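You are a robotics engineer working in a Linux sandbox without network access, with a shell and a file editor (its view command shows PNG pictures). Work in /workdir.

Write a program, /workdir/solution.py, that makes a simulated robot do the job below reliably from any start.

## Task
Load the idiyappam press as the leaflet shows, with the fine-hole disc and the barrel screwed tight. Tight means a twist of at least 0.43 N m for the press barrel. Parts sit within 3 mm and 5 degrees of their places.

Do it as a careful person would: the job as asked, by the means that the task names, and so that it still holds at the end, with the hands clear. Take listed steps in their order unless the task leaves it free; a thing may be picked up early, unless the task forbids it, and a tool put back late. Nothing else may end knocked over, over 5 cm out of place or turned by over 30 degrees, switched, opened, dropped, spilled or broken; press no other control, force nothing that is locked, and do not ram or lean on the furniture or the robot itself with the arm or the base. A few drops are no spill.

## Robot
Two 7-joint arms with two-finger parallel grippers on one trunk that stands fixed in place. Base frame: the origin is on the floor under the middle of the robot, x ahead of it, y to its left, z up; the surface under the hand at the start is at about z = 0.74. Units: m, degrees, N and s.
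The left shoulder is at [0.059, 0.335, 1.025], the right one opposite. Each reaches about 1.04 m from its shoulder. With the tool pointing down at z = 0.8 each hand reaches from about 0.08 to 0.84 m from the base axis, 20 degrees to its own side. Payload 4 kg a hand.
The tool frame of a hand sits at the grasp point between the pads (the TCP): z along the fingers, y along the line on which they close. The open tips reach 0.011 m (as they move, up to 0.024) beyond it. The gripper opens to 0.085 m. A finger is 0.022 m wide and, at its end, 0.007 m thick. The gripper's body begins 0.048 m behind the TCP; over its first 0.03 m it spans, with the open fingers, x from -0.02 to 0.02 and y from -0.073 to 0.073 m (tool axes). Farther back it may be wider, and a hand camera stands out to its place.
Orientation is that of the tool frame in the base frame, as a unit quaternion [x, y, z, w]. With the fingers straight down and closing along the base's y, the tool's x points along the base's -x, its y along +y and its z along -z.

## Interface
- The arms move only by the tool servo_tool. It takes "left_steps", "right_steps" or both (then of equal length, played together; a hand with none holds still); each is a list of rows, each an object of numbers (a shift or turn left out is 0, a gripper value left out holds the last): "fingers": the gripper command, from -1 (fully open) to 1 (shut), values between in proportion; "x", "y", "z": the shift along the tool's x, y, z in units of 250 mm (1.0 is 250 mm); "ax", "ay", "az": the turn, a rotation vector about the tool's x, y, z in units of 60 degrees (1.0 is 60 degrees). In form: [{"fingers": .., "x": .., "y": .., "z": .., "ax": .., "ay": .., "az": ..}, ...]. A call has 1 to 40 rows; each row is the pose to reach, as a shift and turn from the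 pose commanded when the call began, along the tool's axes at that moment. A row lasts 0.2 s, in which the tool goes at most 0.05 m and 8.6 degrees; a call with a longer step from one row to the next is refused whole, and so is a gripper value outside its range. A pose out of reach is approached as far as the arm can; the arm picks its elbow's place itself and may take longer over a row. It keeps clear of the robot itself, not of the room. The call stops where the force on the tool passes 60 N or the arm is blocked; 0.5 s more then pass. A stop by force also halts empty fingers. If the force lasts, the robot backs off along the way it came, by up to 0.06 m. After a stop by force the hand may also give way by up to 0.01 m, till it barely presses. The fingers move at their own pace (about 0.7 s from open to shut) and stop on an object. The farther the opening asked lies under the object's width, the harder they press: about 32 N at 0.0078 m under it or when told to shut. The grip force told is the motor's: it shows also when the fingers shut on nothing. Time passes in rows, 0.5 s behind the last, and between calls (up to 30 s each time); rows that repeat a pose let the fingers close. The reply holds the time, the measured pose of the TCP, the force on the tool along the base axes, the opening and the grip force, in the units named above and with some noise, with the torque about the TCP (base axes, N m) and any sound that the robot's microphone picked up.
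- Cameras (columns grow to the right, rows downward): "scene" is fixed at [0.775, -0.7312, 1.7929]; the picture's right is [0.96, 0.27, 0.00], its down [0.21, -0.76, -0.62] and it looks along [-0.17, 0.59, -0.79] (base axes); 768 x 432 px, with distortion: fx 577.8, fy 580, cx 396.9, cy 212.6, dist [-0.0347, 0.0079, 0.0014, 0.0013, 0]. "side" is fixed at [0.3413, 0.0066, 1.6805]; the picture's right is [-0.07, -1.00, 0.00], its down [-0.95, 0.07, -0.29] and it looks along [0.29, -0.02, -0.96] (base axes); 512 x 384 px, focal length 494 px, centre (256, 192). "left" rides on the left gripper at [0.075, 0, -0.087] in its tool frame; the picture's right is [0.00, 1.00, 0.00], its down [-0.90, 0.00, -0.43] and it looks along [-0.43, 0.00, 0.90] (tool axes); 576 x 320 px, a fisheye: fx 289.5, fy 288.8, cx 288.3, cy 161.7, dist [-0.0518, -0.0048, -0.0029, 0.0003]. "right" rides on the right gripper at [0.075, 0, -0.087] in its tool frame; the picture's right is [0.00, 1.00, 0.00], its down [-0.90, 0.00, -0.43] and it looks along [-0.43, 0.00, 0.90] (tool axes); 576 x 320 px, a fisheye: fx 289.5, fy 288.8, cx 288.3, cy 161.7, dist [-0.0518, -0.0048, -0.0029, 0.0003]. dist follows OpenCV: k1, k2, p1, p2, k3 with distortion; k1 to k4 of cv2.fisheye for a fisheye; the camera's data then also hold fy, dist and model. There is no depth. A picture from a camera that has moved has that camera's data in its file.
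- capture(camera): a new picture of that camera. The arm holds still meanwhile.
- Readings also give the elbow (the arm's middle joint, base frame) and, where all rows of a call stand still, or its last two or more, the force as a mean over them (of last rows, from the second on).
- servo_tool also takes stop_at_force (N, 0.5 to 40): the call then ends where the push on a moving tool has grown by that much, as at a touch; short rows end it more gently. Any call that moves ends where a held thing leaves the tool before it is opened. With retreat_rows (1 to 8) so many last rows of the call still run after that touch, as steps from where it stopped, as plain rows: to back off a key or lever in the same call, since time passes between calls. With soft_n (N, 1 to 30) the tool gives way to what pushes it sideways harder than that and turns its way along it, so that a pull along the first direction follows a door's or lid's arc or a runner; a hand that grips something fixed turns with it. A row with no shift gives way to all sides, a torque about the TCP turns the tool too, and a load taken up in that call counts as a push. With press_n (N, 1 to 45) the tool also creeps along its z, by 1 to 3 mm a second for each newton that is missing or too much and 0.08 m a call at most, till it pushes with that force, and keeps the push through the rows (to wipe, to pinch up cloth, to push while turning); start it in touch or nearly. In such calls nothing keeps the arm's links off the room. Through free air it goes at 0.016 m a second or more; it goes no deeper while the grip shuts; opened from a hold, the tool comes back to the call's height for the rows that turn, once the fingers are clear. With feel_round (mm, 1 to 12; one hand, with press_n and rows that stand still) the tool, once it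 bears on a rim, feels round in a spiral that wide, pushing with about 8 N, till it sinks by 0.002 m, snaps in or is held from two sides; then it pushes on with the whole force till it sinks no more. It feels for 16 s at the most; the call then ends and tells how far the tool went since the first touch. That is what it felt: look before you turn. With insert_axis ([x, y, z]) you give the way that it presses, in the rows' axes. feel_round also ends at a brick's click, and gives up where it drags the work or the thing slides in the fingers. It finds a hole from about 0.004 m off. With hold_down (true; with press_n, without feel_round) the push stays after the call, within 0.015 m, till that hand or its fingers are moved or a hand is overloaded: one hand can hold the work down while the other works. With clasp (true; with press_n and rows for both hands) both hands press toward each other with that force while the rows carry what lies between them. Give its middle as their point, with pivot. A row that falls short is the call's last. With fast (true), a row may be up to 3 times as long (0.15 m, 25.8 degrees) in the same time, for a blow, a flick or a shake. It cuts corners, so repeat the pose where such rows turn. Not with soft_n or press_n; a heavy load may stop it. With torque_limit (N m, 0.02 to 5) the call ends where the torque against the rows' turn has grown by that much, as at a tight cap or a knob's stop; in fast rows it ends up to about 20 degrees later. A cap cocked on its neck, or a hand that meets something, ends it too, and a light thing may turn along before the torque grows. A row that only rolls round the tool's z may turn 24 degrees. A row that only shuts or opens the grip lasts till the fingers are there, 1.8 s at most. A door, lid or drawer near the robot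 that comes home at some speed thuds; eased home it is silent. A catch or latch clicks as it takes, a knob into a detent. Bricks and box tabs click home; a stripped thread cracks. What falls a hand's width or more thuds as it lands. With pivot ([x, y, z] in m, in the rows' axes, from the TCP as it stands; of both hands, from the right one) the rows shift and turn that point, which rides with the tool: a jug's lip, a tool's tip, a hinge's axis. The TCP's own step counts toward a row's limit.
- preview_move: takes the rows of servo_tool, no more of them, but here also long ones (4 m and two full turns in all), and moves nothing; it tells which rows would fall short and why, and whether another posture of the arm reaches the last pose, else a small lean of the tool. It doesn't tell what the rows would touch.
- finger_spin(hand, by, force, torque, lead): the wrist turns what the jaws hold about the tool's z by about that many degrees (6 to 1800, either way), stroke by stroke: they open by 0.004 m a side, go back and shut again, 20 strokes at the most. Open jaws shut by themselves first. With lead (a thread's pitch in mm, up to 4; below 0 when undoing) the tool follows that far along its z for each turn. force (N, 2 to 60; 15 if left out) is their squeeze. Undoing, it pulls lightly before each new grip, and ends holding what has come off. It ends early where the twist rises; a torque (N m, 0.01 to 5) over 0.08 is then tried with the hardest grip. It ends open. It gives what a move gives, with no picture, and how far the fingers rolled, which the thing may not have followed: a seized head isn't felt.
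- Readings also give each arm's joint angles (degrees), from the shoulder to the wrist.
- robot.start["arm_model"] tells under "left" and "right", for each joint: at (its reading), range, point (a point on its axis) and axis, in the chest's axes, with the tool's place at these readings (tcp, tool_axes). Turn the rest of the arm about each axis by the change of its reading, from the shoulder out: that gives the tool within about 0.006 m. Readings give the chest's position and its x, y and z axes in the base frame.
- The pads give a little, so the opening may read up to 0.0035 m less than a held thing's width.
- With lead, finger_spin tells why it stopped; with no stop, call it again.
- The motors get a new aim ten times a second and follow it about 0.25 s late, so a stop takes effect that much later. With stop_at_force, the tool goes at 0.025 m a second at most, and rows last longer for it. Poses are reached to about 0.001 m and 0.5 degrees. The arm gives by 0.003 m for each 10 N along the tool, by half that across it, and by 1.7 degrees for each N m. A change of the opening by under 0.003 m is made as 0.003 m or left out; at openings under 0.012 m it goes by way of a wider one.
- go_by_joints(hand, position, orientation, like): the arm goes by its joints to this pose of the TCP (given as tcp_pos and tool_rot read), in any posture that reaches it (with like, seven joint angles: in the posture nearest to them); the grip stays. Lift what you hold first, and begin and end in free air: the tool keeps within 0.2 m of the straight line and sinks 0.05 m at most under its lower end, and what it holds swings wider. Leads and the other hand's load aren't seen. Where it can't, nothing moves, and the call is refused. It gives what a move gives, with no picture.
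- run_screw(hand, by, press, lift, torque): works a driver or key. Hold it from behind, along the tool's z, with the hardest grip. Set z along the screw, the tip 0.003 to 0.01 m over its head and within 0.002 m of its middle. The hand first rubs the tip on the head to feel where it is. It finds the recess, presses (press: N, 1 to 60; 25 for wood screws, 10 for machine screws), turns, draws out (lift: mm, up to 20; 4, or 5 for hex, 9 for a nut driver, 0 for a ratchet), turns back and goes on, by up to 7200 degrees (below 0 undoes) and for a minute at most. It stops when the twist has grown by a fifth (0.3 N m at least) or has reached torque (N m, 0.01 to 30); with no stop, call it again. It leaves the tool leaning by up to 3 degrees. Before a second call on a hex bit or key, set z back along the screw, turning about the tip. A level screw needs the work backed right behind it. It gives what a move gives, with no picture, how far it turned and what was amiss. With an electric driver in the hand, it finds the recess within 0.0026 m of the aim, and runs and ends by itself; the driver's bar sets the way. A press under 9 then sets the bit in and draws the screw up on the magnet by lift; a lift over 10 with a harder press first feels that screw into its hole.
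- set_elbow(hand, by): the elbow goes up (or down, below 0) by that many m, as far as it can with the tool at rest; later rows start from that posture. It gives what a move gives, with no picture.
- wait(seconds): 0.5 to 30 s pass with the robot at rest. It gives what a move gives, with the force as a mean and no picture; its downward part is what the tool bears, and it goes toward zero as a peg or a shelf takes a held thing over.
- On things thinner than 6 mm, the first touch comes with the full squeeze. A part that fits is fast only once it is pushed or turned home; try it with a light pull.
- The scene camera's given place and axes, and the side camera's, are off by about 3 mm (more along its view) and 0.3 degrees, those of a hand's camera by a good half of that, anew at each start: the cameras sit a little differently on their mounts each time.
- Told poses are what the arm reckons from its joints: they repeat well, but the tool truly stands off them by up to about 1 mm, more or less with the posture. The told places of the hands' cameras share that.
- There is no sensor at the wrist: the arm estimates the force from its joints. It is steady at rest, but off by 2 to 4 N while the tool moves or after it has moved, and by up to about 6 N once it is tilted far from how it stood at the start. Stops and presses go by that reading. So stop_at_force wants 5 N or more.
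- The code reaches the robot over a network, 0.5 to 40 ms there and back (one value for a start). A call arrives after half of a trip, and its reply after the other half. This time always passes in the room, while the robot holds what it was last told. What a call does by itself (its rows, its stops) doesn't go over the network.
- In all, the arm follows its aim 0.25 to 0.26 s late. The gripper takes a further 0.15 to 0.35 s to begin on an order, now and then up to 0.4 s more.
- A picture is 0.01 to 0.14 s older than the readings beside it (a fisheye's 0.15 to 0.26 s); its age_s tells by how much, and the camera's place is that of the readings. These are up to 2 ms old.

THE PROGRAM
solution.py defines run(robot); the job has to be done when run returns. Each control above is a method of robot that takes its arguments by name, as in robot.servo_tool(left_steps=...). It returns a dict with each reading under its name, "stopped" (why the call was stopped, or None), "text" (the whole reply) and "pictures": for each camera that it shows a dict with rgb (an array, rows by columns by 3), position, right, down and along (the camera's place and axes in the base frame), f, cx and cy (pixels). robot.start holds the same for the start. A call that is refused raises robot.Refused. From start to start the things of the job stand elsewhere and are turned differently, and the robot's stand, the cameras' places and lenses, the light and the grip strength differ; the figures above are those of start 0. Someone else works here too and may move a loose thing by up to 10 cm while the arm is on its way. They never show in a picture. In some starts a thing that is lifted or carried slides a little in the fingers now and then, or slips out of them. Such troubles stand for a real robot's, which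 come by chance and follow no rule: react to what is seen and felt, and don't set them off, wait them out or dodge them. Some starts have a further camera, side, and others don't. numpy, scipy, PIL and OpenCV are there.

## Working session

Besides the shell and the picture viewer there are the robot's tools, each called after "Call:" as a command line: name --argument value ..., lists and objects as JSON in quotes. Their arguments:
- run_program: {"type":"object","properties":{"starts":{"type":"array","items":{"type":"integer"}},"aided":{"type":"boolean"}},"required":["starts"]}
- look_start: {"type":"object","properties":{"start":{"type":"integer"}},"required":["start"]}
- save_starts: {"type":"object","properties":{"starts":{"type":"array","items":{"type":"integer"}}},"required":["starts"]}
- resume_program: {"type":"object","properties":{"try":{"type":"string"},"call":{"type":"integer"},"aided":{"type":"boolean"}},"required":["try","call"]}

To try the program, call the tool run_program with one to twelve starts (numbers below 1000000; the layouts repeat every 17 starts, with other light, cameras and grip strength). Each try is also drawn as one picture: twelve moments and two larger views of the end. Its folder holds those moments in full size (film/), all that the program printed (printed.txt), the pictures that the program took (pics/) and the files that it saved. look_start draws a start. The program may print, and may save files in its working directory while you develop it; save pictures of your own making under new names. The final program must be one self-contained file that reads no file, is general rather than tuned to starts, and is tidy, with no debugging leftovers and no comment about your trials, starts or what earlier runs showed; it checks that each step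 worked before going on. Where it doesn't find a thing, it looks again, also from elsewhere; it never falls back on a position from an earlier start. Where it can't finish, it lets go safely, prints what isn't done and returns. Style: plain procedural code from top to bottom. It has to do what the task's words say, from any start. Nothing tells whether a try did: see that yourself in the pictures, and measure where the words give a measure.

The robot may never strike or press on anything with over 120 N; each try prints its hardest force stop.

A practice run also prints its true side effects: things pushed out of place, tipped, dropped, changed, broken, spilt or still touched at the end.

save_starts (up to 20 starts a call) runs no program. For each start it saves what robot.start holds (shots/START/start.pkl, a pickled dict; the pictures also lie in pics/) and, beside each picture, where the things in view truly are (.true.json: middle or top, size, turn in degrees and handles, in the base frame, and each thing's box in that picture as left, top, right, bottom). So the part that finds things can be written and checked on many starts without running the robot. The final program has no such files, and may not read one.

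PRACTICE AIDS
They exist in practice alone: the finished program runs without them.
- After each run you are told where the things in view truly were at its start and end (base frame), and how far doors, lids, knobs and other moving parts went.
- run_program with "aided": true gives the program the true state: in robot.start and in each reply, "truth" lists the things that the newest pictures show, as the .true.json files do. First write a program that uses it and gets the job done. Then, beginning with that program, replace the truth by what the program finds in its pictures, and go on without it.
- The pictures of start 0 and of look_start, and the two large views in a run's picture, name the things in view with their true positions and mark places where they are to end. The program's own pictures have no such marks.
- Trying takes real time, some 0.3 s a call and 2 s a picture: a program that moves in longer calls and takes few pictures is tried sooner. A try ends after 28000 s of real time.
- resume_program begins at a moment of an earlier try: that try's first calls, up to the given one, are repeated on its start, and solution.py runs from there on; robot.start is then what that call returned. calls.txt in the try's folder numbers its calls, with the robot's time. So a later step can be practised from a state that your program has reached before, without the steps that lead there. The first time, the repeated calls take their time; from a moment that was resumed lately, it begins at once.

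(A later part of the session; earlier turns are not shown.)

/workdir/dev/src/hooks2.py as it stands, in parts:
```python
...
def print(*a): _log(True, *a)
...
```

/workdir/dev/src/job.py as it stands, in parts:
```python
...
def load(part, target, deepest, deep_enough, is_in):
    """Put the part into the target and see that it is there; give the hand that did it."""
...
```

Call:
run_program --starts '[224,225,226,227,228,229,230,231,232,233,234,235]'

```text
start 224: the program ran to its end; ended at 524 s after 379 calls; force stops 0; side effects: none; picture: runs/076_start224/film.png
truly, at the start (base frame, m): press ring middle [0.652, -0.071, 0.751], turned -88.0 degrees; fine-hole disc middle [0.593, 0.16, 0.757], turned -88.0 degrees; dough roll middle [0.603, -0.259, 0.77], turned -95.0 degrees; press plunger middle [0.699, -0.308, 0.795], turned -95.0 degrees; press barrel middle [0.698, 0.163, 0.791], turned -88.0 degrees; slot disc middle [0.595, 0.09, 0.757], turned -88.0 degrees; star disc middle [0.59, 0.23, 0.757], turned -88.0 degrees; blue tray middle [0.648, 0.162, 0.748], turned -88.0 degrees; green tray middle [0.654, -0.304, 0.745], turned -95.0 degrees
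truly, at the end (base frame, m): press ring middle [0.454, 0.0, 0.751], turned 133.0 degrees; fine-hole disc middle [0.454, -0.001, 0.745], turned 161.0 degrees; dough roll middle [0.454, 0.0, 0.772], turned -93.0 degrees; press plunger middle [0.454, -0.001, 0.849], turned -62.0 degrees; press barrel middle [0.454, 0.0, 0.794], turned 117.0 degrees; star disc middle [0.59, 0.23, 0.757], turned -88.0 degrees; green tray middle [0.654, -0.304, 0.745], turned -95.0 degrees; blue tray middle [0.648, 0.162, 0.748], turned -88.0 degrees; slot disc middle [0.595, 0.09, 0.757], turned -88.0 degrees
The barrel is tight, at a twist of 0.81 N m.
The press is loaded.

start 225: the program ran to its end; ended at 524 s after 366 calls; force stops 0; side effects: none; picture: runs/076_start225/film.png
truly, at the start (base frame, m): press ring middle [0.645, 0.004, 0.751], turned -89.0 degrees; fine-hole disc middle [0.602, 0.178, 0.757], turned -80.0 degrees; dough roll middle [0.603, -0.19, 0.77], turned -88.0 degrees; press plunger middle [0.704, -0.226, 0.795], turned -88.0 degrees; press barrel middle [0.705, 0.196, 0.791], turned -80.0 degrees; slot disc middle [0.614, 0.109, 0.757], turned -80.0 degrees; star disc middle [0.59, 0.247, 0.757], turned -80.0 degrees; blue tray middle [0.656, 0.187, 0.748], turned -80.0 degrees; green tray middle [0.659, -0.228, 0.745], turned -88.0 degrees
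truly, at the end (base frame, m): press ring middle [0.457, -0.012, 0.751], turned 135.0 degrees; fine-hole disc middle [0.457, -0.012, 0.745], turned 161.0 degrees; dough roll middle [0.457, -0.012, 0.772], turned -97.0 degrees; press plunger middle [0.457, -0.012, 0.849], turned -57.0 degrees; press barrel middle [0.457, -0.012, 0.794], turned 121.0 degrees; star disc middle [0.59, 0.247, 0.757], turned -80.0 degrees; green tray middle [0.659, -0.228, 0.745], turned -88.0 degrees; blue tray middle [0.656, 0.187, 0.748], turned -80.0 degrees; slot disc middle [0.614, 0.109, 0.757], turned -80.0 degrees
The barrel is tight, at a twist of 0.86 N m.
The press is loaded.

start 226: the program ran to its end; ended at 569 s after 409 calls; force stops 0; side effects: none; picture: runs/076_start226/film.png
truly, at the start (base frame, m): press ring middle [0.645, 0.0, 0.751], turned -82.0 degrees; fine-hole disc middle [0.596, 0.191, 0.757], turned -76.0 degrees; dough roll middle [0.612, -0.196, 0.77], turned -88.0 degrees; press plunger middle [0.714, -0.232, 0.795], turned -88.0 degrees; press barrel middle [0.698, 0.216, 0.791], turned -76.0 degrees; slot disc middle [0.613, 0.123, 0.757], turned -76.0 degrees; star disc middle [0.579, 0.259, 0.757], turned -76.0 degrees; blue tray middle [0.649, 0.204, 0.748], turned -76.0 degrees; green tray middle [0.669, -0.234, 0.745], turned -88.0 degrees
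truly, at the end (base frame, m): press ring middle [0.456, -0.007, 0.751], turned 137.0 degrees; dough roll middle [0.455, -0.006, 0.772], turned -94.0 degrees; press plunger middle [0.456, -0.007, 0.849], turned -60.0 degrees; press barrel middle [0.456, -0.007, 0.794], turned 118.0 degrees; star disc middle [0.579, 0.259, 0.757], turned -76.0 degrees; blue tray middle [0.649, 0.204, 0.748], turned -76.0 degrees; slot disc middle [0.613, 0.123, 0.757], turned -76.0 degrees; green tray middle [0.669, -0.234, 0.745], turned -88.0 degrees
The barrel is tight, at a twist of 0.94 N m.
The press is loaded.

start 227: the program ran to its end; ended at 537 s after 385 calls; force stops 0; side effects: none; picture: runs/076_start227/film.png
truly, at the start (base frame, m): press ring middle [0.711, -0.038, 0.751], turned -109.0 degrees; fine-hole disc middle [0.649, 0.216, 0.757], turned -105.0 degrees; dough roll middle [0.668, -0.18, 0.77], turned -93.0 degrees; press plunger middle [0.765, -0.226, 0.795], turned -93.0 degrees; press barrel middle [0.751, 0.189, 0.791], turned -105.0 degrees; slot disc middle [0.631, 0.149, 0.757], turned -105.0 degrees; star disc middle [0.668, 0.284, 0.757], turned -105.0 degrees; green tray middle [0.72, -0.223, 0.745], turned -93.0 degrees; blue tray middle [0.703, 0.202, 0.748], turned -105.0 degrees
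truly, at the end (base frame, m): press ring middle [0.454, 0.001, 0.751], turned 114.0 degrees; fine-hole disc middle [0.454, 0.001, 0.745], turned 159.0 degrees; dough roll middle [0.455, 0.001, 0.772], turned -93.0 degrees; press plunger middle [0.454, 0.001, 0.849], turned -61.0 degrees; press barrel middle [0.454, 0.001, 0.794], turned 118.0 degrees; star disc middle [0.668, 0.284, 0.757], turned -105.0 degrees; slot disc middle [0.631, 0.149, 0.757], turned -105.0 degrees; blue tray middle [0.702, 0.202, 0.748], turned -105.0 degrees; green tray middle [0.72, -0.223, 0.745], turned -93.0 degrees
The barrel is tight, at a twist of 1.04 N m.
The press is loaded.

start 228: the program ran to its end; ended at 522 s after 371 calls; force stops 0; side effects: none; picture: runs/076_start228/film.png
truly, at the start (base frame, m): press ring middle [0.577, -0.037, 0.751], turned -115.0 degrees; fine-hole disc middle [0.556, 0.187, 0.757], turned -87.0 degrees; dough roll middle [0.564, -0.188, 0.77], turned -100.0 degrees; press plunger middle [0.656, -0.244, 0.795], turned -100.0 degrees; press barrel middle [0.66, 0.192, 0.791], turned -87.0 degrees; green tray middle [0.612, -0.237, 0.745], turned -100.0 degrees; slot disc middle [0.559, 0.117, 0.757], turned -87.0 degrees; star disc middle [0.552, 0.257, 0.757], turned -87.0 degrees; blue tray middle [0.61, 0.19, 0.748], turned -87.0 degrees
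truly, at the end (base frame, m): press ring middle [0.466, -0.002, 0.751], turned 113.0 degrees; fine-hole disc middle [0.465, -0.003, 0.745], turned 165.0 degrees; dough roll middle [0.467, -0.002, 0.772], turned -94.0 degrees; press plunger middle [0.465, -0.002, 0.849], turned -54.0 degrees; press barrel middle [0.466, -0.002, 0.794], turned 125.0 degrees; star disc middle [0.552, 0.257, 0.757], turned -87.0 degrees; green tray middle [0.612, -0.237, 0.745], turned -100.0 degrees; blue tray middle [0.611, 0.19, 0.748], turned -87.0 degrees; slot disc middle [0.559, 0.117, 0.757], turned -87.0 degrees
The barrel is tight, at a twist of 0.98 N m.
The press is loaded.

start 229: the program ran to its end; ended at 545 s after 409 calls; force stops 0; side effects: none; picture: runs/076_start229/film.png
truly, at the start (base frame, m): press ring middle [0.66, -0.072, 0.751], turned -95.0 degrees; fine-hole disc middle [0.59, 0.14, 0.757], turned -97.0 degrees; dough roll middle [0.603, -0.249, 0.77], turned -91.0 degrees; press plunger middle [0.702, -0.29, 0.795], turned -91.0 degrees; press barrel middle [0.694, 0.128, 0.791], turned -97.0 degrees; slot disc middle [0.581, 0.071, 0.757], turned -97.0 degrees; star disc middle [0.598, 0.21, 0.757], turned -97.0 degrees; blue tray middle [0.644, 0.134, 0.748], turned -97.0 degrees; green tray middle [0.657, -0.29, 0.745], turned -91.0 degrees
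truly, at the end (base frame, m): press ring middle [0.455, -0.008, 0.751], turned 136.0 degrees; fine-hole disc middle [0.456, -0.007, 0.745], turned 92.0 degrees; dough roll middle [0.455, -0.009, 0.772], turned -93.0 degrees; press plunger middle [0.455, -0.008, 0.849], turned -53.0 degrees; press barrel middle [0.455, -0.008, 0.794], turned 126.0 degrees; star disc middle [0.598, 0.21, 0.757], turned -97.0 degrees; green tray middle [0.657, -0.29, 0.745], turned -91.0 degrees; slot disc middle [0.582, 0.071, 0.757], turned -97.0 degrees; blue tray middle [0.644, 0.134, 0.748], turned -97.0 degrees
The barrel is tight, at a twist of 0.92 N m.
The press is loaded.

start 230: the program ran to its end; ended at 605 s after 437 calls; force stops 0; side effects: none; picture: runs/076_start230/film.png
truly, at the start (base frame, m): press ring middle [0.652, 0.046, 0.751], turned -77.0 degrees; fine-hole disc middle [0.607, 0.253, 0.757], turned -86.0 degrees; dough roll middle [0.612, -0.149, 0.77], turned -101.0 degrees; press plunger middle [0.702, -0.208, 0.795], turned -101.0 degrees; press barrel middle [0.712, 0.261, 0.791], turned -86.0 degrees; star disc middle [0.602, 0.323, 0.757], turned -86.0 degrees; slot disc middle [0.613, 0.184, 0.757], turned -86.0 degrees; blue tray middle [0.662, 0.257, 0.748], turned -86.0 degrees; green tray middle [0.658, -0.199, 0.745], turned -101.0 degrees
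truly, at the end (base frame, m): press ring middle [0.456, -0.003, 0.751], turned 140.0 degrees; fine-hole disc middle [0.455, -0.004, 0.745], turned 156.0 degrees; dough roll middle [0.456, -0.003, 0.772], turned -102.0 degrees; press plunger middle [0.456, -0.002, 0.849], turned -64.0 degrees; press barrel middle [0.456, -0.003, 0.794], turned 115.0 degrees; star disc middle [0.602, 0.323, 0.757], turned -86.0 degrees; slot disc middle [0.613, 0.184, 0.757], turned -86.0 degrees; blue tray middle [0.662, 0.258, 0.748], turned -86.0 degrees; green tray middle [0.658, -0.199, 0.745], turned -101.0 degrees
The barrel is tight, at a twist of 0.78 N m.
The press is loaded.

start 231: the program ran to its end; ended at 531 s after 392 calls; force stops 0; side effects: none; picture: runs/076_start231/film.png
truly, at the start (base frame, m): press ring middle [0.696, -0.036, 0.751], turned -84.0 degrees; fine-hole disc middle [0.658, 0.185, 0.757], turned -83.0 degrees; dough roll middle [0.668, -0.196, 0.77], turned -91.0 degrees; press plunger middle [0.767, -0.237, 0.795], turned -91.0 degrees; press barrel middle [0.762, 0.198, 0.791], turned -83.0 degrees; star disc middle [0.649, 0.254, 0.757], turned -83.0 degrees; slot disc middle [0.666, 0.115, 0.757], turned -83.0 degrees; blue tray middle [0.712, 0.192, 0.748], turned -83.0 degrees
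truly, at the end (base frame, m): press ring middle [0.454, 0.002, 0.751], turned 127.0 degrees; fine-hole disc middle [0.454, 0.002, 0.745], turned 151.0 degrees; dough roll middle [0.454, 0.001, 0.772], turned -93.0 degrees; press plunger middle [0.454, 0.002, 0.849], turned -68.0 degrees; press barrel middle [0.454, 0.002, 0.794], turned 112.0 degrees; star disc middle [0.649, 0.254, 0.757], turned -83.0 degrees; slot disc middle [0.666, 0.115, 0.757], turned -83.0 degrees; green tray middle [0.722, -0.236, 0.745], turned -91.0 degrees; blue tray middle [0.712, 0.192, 0.748], turned -83.0 degrees
The barrel is tight, at a twist of 0.72 N m.
The press is loaded.

start 232: the program ran to its end; ended at 641 s after 438 calls; force stops 0; side effects: none; picture: runs/076_start232/film.png
truly, at the start (base frame, m): press ring middle [0.661, -0.079, 0.751], turned -104.0 degrees; fine-hole disc middle [0.6, 0.117, 0.757], turned -77.0 degrees; dough roll middle [0.607, -0.247, 0.77], turned -89.0 degrees; press plunger middle [0.708, -0.285, 0.795], turned -89.0 degrees; press barrel middle [0.702, 0.141, 0.791], turned -77.0 degrees; star disc middle [0.584, 0.185, 0.757], turned -77.0 degrees; slot disc middle [0.616, 0.049, 0.757], turned -77.0 degrees; blue tray middle [0.653, 0.129, 0.748], turned -77.0 degrees; green tray middle [0.663, -0.286, 0.745], turned -89.0 degrees
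truly, at the end (base frame, m): press ring middle [0.47, -0.007, 0.751], turned 115.0 degrees; fine-hole disc middle [0.469, -0.007, 0.745], turned 153.0 degrees; dough roll middle [0.469, -0.006, 0.772], turned -97.0 degrees; press plunger middle [0.469, -0.006, 0.849], turned -63.0 degrees; press barrel middle [0.47, -0.007, 0.794], turned 116.0 degrees; star disc middle [0.584, 0.185, 0.757], turned -77.0 degrees; green tray middle [0.663, -0.286, 0.745], turned -89.0 degrees; blue tray middle [0.653, 0.129, 0.748], turned -77.0 degrees; slot disc middle [0.615, 0.049, 0.757], turned -77.0 degrees
The barrel is tight, at a twist of 0.73 N m.
The press is loaded.

start 233: the program ran to its end; ended at 537 s after 380 calls; force stops 0; side effects: none; picture: runs/076_start233/film.png
truly, at the start (base frame, m): press ring middle [0.665, -0.065, 0.751], turned -92.0 degrees; fine-hole disc middle [0.602, 0.174, 0.757], turned -103.0 degrees; dough roll middle [0.582, -0.245, 0.77], turned -74.0 degrees; press plunger middle [0.689, -0.255, 0.795], turned -74.0 degrees; press barrel middle [0.705, 0.151, 0.791], turned -103.0 degrees; star disc middle [0.618, 0.243, 0.757], turned -103.0 degrees; slot disc middle [0.587, 0.106, 0.757], turned -103.0 degrees; blue tray middle [0.656, 0.162, 0.748], turned -103.0 degrees; green tray middle [0.646, -0.268, 0.745], turned -74.0 degrees
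truly, at the end (base frame, m): press ring middle [0.455, -0.006, 0.751], turned 137.0 degrees; fine-hole disc middle [0.456, -0.005, 0.745], turned 160.0 degrees; dough roll middle [0.456, -0.006, 0.772], turned -75.0 degrees; press plunger middle [0.455, -0.006, 0.849], turned -56.0 degrees; press barrel middle [0.455, -0.006, 0.794], turned 123.0 degrees; star disc middle [0.618, 0.243, 0.757], turned -103.0 degrees; green tray middle [0.646, -0.268, 0.745], turned -74.0 degrees; slot disc middle [0.587, 0.106, 0.757], turned -103.0 degrees; blue tray middle [0.656, 0.162, 0.748], turned -103.0 degrees
The barrel is tight, at a twist of 0.94 N m.
The press is loaded.

start 234: the program ran to its end; ended at 528 s after 376 calls; force stops 0; side effects: none; picture: runs/076_start234/film.png
truly, at the start (base frame, m): press ring middle [0.633, -0.03, 0.751], turned -75.0 degrees; fine-hole disc middle [0.604, 0.21, 0.757], turned -94.0 degrees; dough roll middle [0.607, -0.187, 0.77], turned -99.0 degrees; press plunger middle [0.699, -0.242, 0.795], turned -99.0 degrees; press barrel middle [0.709, 0.202, 0.791], turned -94.0 degrees; green tray middle [0.655, -0.235, 0.745], turned -99.0 degrees; slot disc middle [0.599, 0.14, 0.757], turned -94.0 degrees; star disc middle [0.61, 0.28, 0.757], turned -94.0 degrees; blue tray middle [0.659, 0.206, 0.748], turned -94.0 degrees
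truly, at the end (base frame, m): press ring middle [0.454, -0.002, 0.751], turned 157.0 degrees; fine-hole disc middle [0.454, -0.003, 0.745], turned 167.0 degrees; dough roll middle [0.454, -0.002, 0.772], turned -93.0 degrees; press plunger middle [0.454, -0.003, 0.849], turned -53.0 degrees; press barrel middle [0.454, -0.002, 0.794], turned 127.0 degrees; star disc middle [0.61, 0.28, 0.757], turned -94.0 degrees; slot disc middle [0.599, 0.14, 0.757], turned -94.0 degrees; green tray middle [0.655, -0.235, 0.745], turned -99.0 degrees; blue tray middle [0.659, 0.206, 0.748], turned -94.0 degrees
The barrel is tight, at a twist of 0.89 N m.
The press is loaded.

start 235: the program ran to its end; ended at 549 s after 389 calls; force stops 0; side effects: none; picture: runs/076_start235/film.png
truly, at the start (base frame, m): press ring middle [0.694, 0.087, 0.751], turned -105.0 degrees; fine-hole disc middle [0.645, 0.326, 0.757], turned -97.0 degrees; dough roll middle [0.65, -0.096, 0.77], turned -81.0 degrees; press plunger middle [0.756, -0.12, 0.795], turned -81.0 degrees; press barrel middle [0.749, 0.312, 0.791], turned -97.0 degrees; star disc middle [0.654, 0.395, 0.757], turned -97.0 degrees; slot disc middle [0.636, 0.256, 0.757], turned -97.0 degrees; blue tray middle [0.7, 0.319, 0.748], turned -97.0 degrees; green tray middle [0.711, -0.127, 0.745], turned -81.0 degrees
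truly, at the end (base frame, m): press ring middle [0.452, -0.004, 0.751], turned 125.0 degrees; fine-hole disc middle [0.452, -0.005, 0.745], turned 166.0 degrees; dough roll middle [0.451, -0.004, 0.772], turned -76.0 degrees; press plunger middle [0.452, -0.005, 0.849], turned -51.0 degrees; press barrel middle [0.452, -0.004, 0.794], turned 127.0 degrees; slot disc middle [0.636, 0.256, 0.757], turned -97.0 degrees; star disc middle [0.654, 0.395, 0.757], turned -97.0 degrees; blue tray middle [0.7, 0.319, 0.748], turned -97.0 degrees; green tray middle [0.711, -0.127, 0.745], turned -81.0 degrees
The barrel is tight, at a twist of 0.91 N m.
The press is loaded.
```

```bash
cd /workdir; ls runs/076_start232; head -c 900 runs/076_start232/calls.txt; echo; for d in runs/076_start*; do echo "$d $(grep -ciE 'left the tool' $d/calls.txt) $(grep -ciE 'thud' $d/calls.txt) $(ls $d/pics | grep -c png)"; done; grep -iE "left the tool|thud|blocked" runs/076_start*/calls.txt | cut -c1-220
```

```text
calls.txt
film
film.png
pics
printed.txt
solution.py
1 1.3 s go_by_joints
2 2.7 s go_by_joints
3 3.9 s servo_tool
4 3.9 s capture
5 5.1 s servo_tool
6 5.1 s capture
7 6.9 s servo_tool
8 6.9 s capture
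9 8.7 s servo_tool
10 8.7 s capture
11 22.1 s set_elbow
12 24.3 s servo_tool
13 26.5 s set_elbow
14 28.5 s servo_tool
15 28.6 s capture
16 29.6 s servo_tool
17 30.9 s servo_tool
18 31.0 s capture
19 32.0 s servo_tool
20 33.7 s servo_tool
21 35.9 s servo_tool
22 36.0 s capture
23 37.6 s servo_tool
24 37.6 s capture
25 39.2 s servo_tool
26 39.3 s capture
27 40.9 s servo_tool
28 40.9 s capture
29 42.6 s servo_tool
30 42.6 s capture
31 44.2 s servo_tool
32 44.2 s capture
33 47.9 s servo_tool
34 49.4 s servo_tool
35 50.9 s servo_tool
36 52.0 s servo_tool
37 53.0 s servo_tool
38 53.0 s capture
39 55.6 s servo_tool
40 57.9 s servo_tool
41 58.0 s capture
42 59.2 s servo_tool
43 59.2 s capture
44 60.6 s servo_tool
45 60.7 s capture
46 62.9 s servo_tool
runs/076_start224 0 0 96
runs/076_start225 0 0 93
runs/076_start226 0 0 104
runs/076_start227 0 0 100
runs/076_start228 0 0 93
runs/076_start229 0 0 107
runs/076_start230 0 0 113
runs/076_start231 0 0 101
runs/076_start232 0 0 98
runs/076_start233 0 0 99
runs/076_start234 0 0 97
runs/076_start235 0 0 102
```

View /workdir/runs/076_start226/film.png

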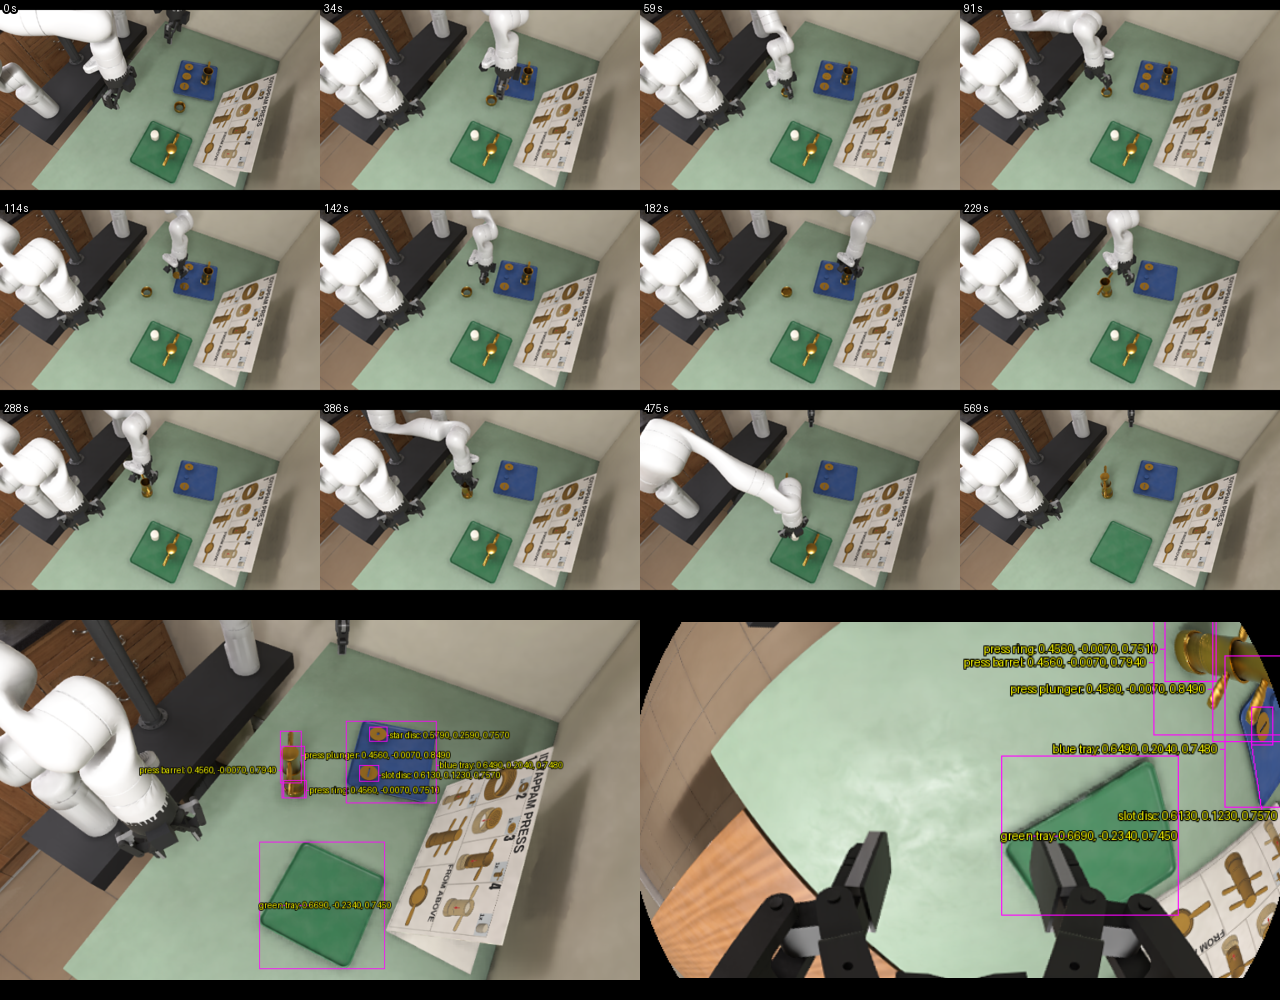

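```bash
cd /workdir; cat > dev/sheet.py <<'E'
import sys,glob,cv2,numpy as np,os,re
run,lo,hi,out=sys.argv[1],int(sys.argv[2]),int(sys.argv[3]),sys.argv[4]
fs=sorted(glob.glob('/workdir/runs/%s/pics/*.png'%run))
fs=[f for f in fs if 'left' in f or 'right' in f][lo:hi]
ims=[]
for f in fs:
    im=cv2.resize(cv2.imread(f)[:, 88:488],(200,160),interpolation=cv2.INTER_AREA)
    cv2.putText(im,os.path.basename(f)[:5],(2,12),0,0.45,(0,0,255),1); ims.append(im)
while len(ims)%10: ims.append(np.zeros_like(ims[0]))
cv2.imwrite(out,np.vstack([np.hstack(ims[i:i+10]) for i in range(0,len(ims),10)]))
E
ls runs/076_start226/pics | head -12; python dev/sheet.py 076_start226 0 80 dev/s226.png; python dev/sheet.py 076_start230 20 110 dev/s230.png
```

```text
000_left.json
000_left.png
000_right.json
000_right.png
000_scene.json
000_scene.png
000_side.json
000_side.png
004_left.json
004_left.png
006_right.json
006_right.png
```

View /workdir/dev/s226.png

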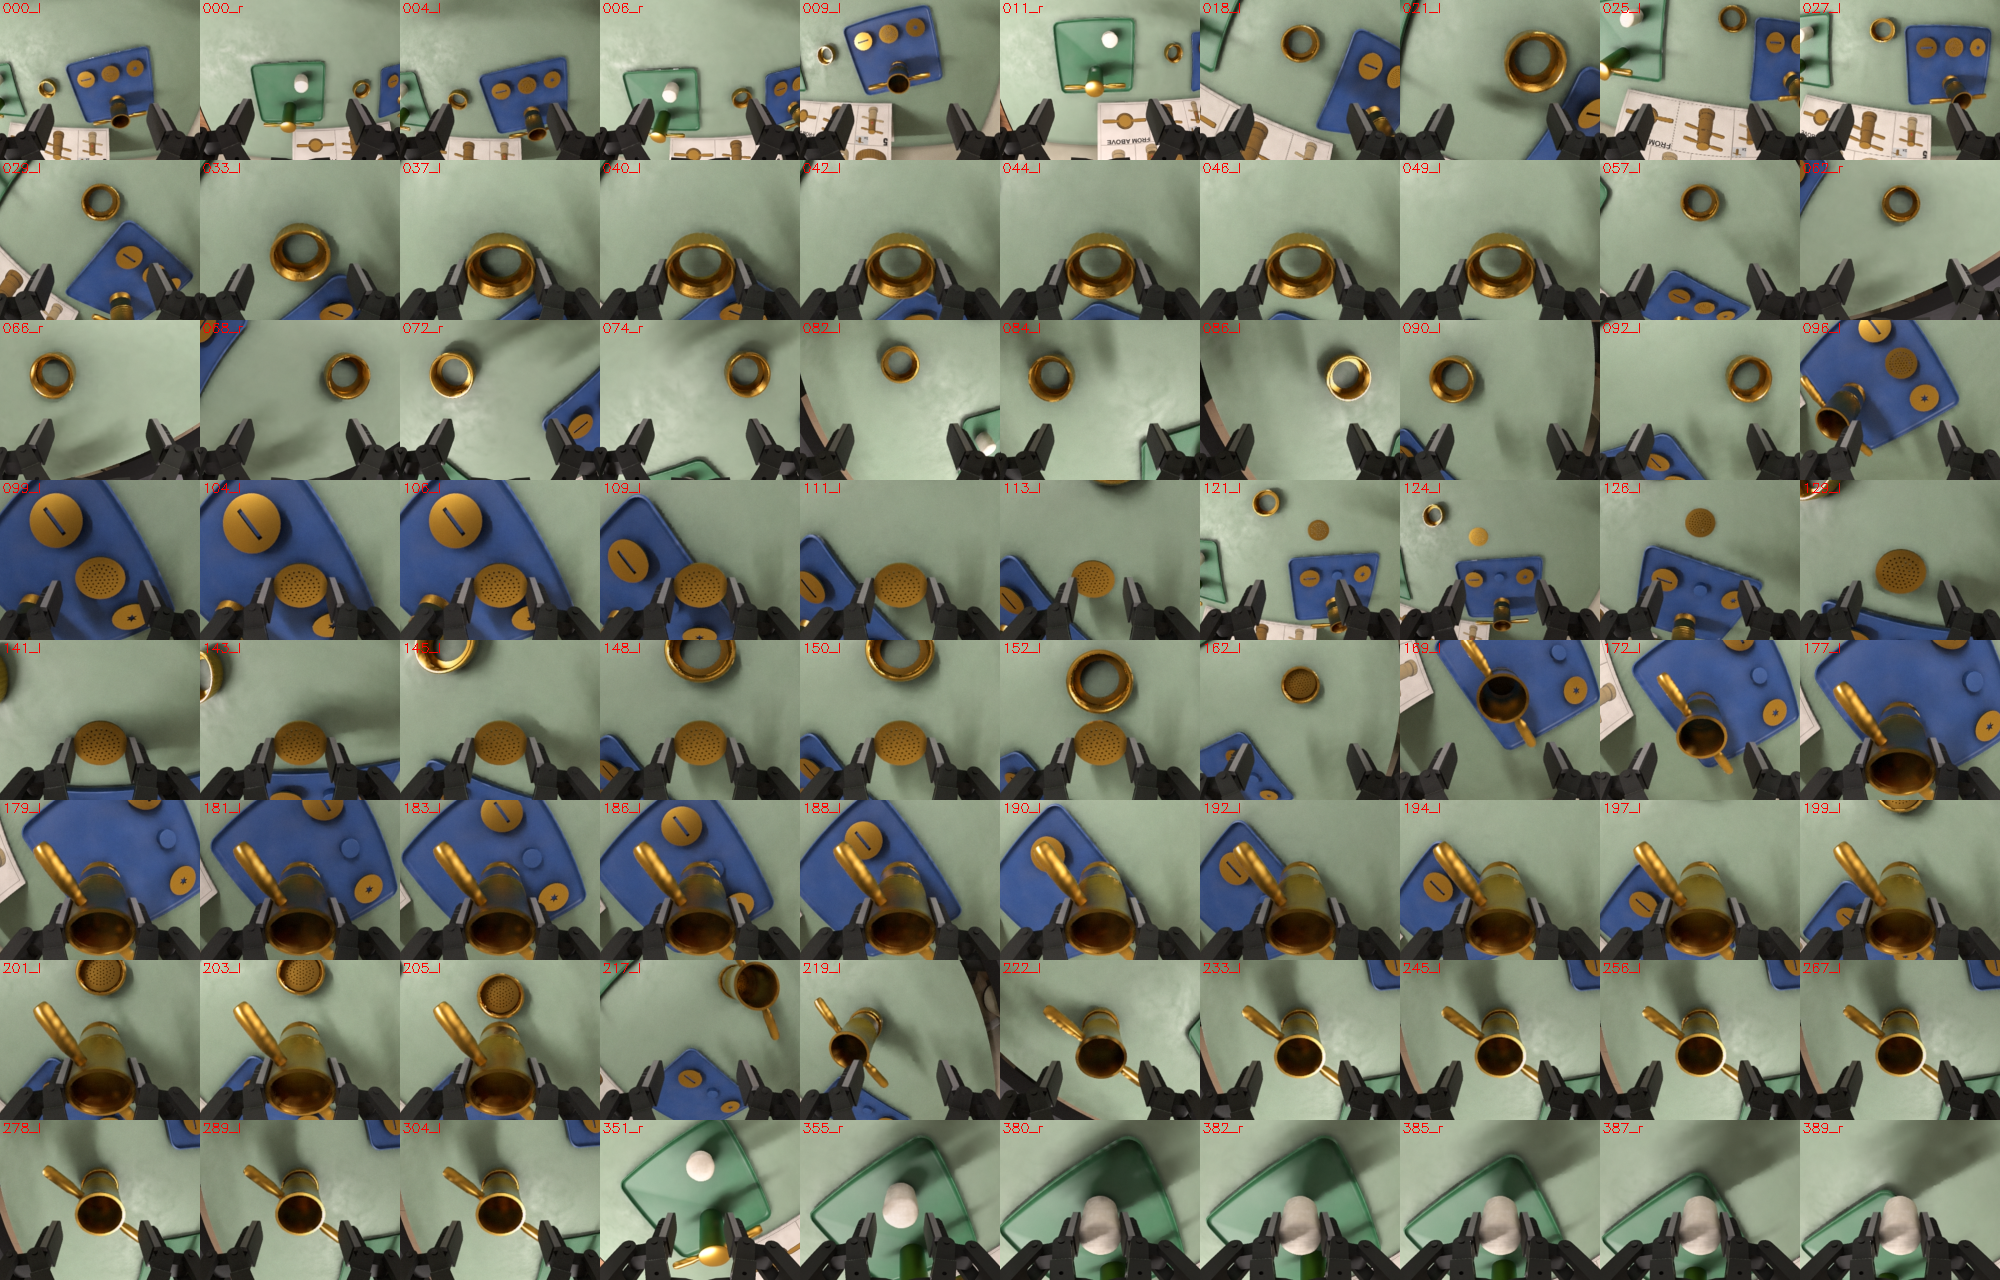

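View /workdir/dev/s230.png

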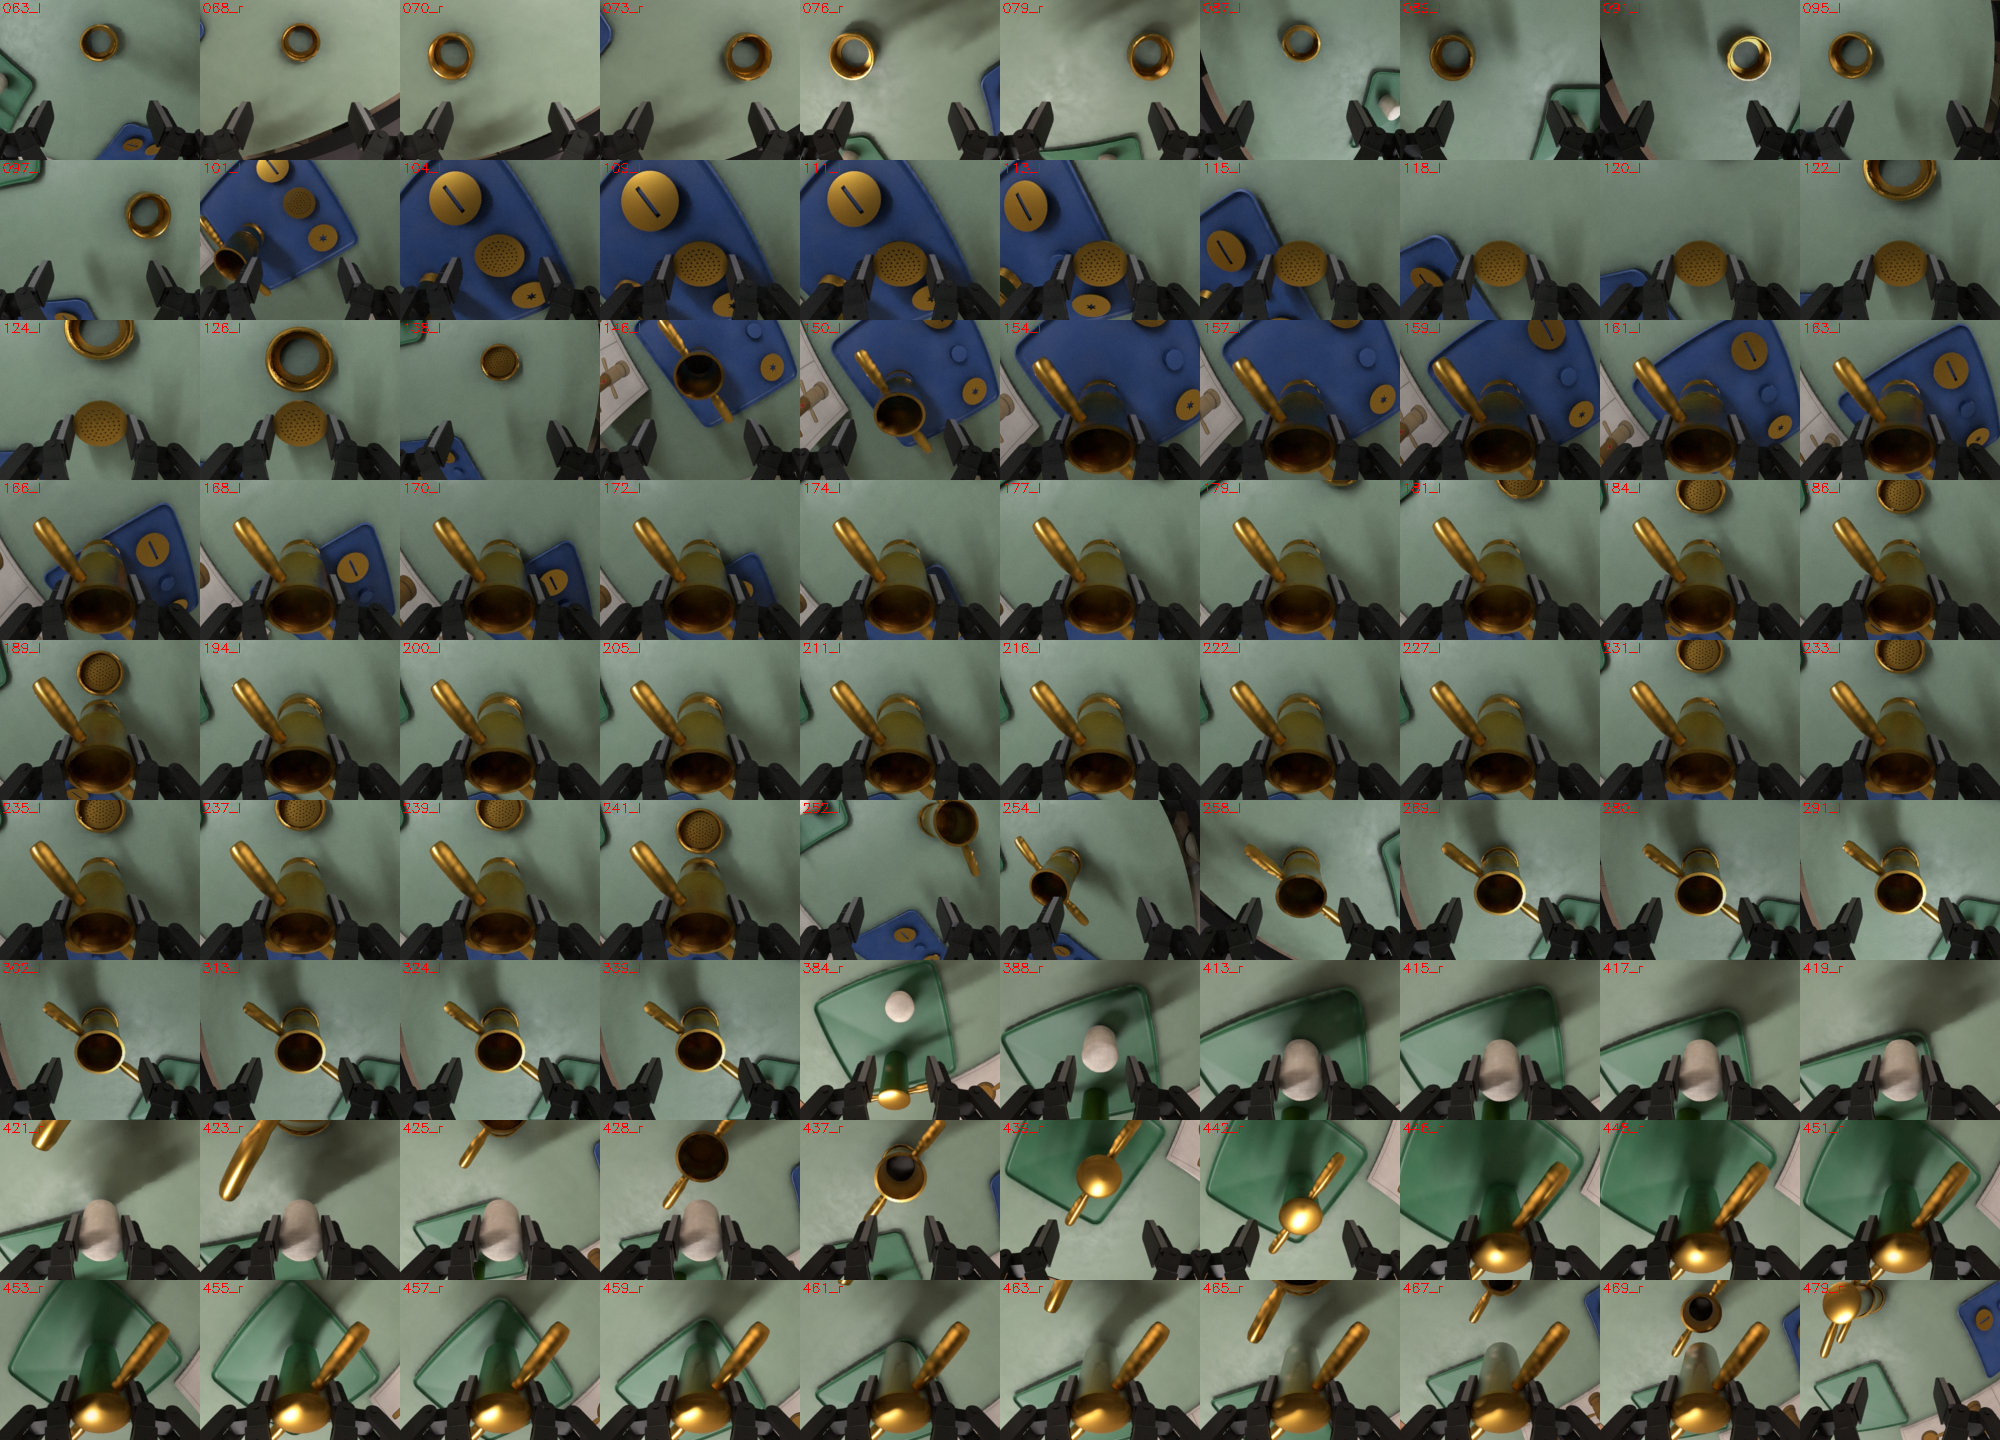

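```bash
cd /workdir; python dev/sheet.py 076_start229 6 106 dev/s229.png; python dev/sheet.py 076_start232 6 96 dev/s232.png
python - <<'E'
import glob,json,os,numpy as np
for d in sorted(glob.glob('/workdir/runs/076_start*')):
    fs=sorted(glob.glob(d+'/pics/*_left.json')+glob.glob(d+'/pics/*_right.json'))
    high=[os.path.basename(f)[:5] for f in fs if json.load(open(f))['position'][2]>1.045 and int(os.path.basename(f)[:3])>14]
    print(d[-3:],len(fs),'high views (hunts):',high)
E
awk '{print $2}' runs/076_start232/calls.txt | awk 'NR>1 && $1-p>6 {print NR, $1, $1-p} {p=$1}' | tr '\n' ';'
```

```text
224 94 high views (hunts): []
225 91 high views (hunts): []
226 102 high views (hunts): ['025_l', '027_l', '121_l', '124_l']
227 98 high views (hunts): []
228 91 high views (hunts): []
229 105 high views (hunts): []
230 111 high views (hunts): ['026_l', '028_l']
231 99 high views (hunts): []
232 96 high views (hunts): []
233 97 high views (hunts): []
234 95 high views (hunts): []
235 100 high views (hunts): ['094_l', '098_l']
11 22.1 13.4;235 354.4 11.9;264 400.9 9.4;296 464.9 9.2;324 509.8 8.7;
```

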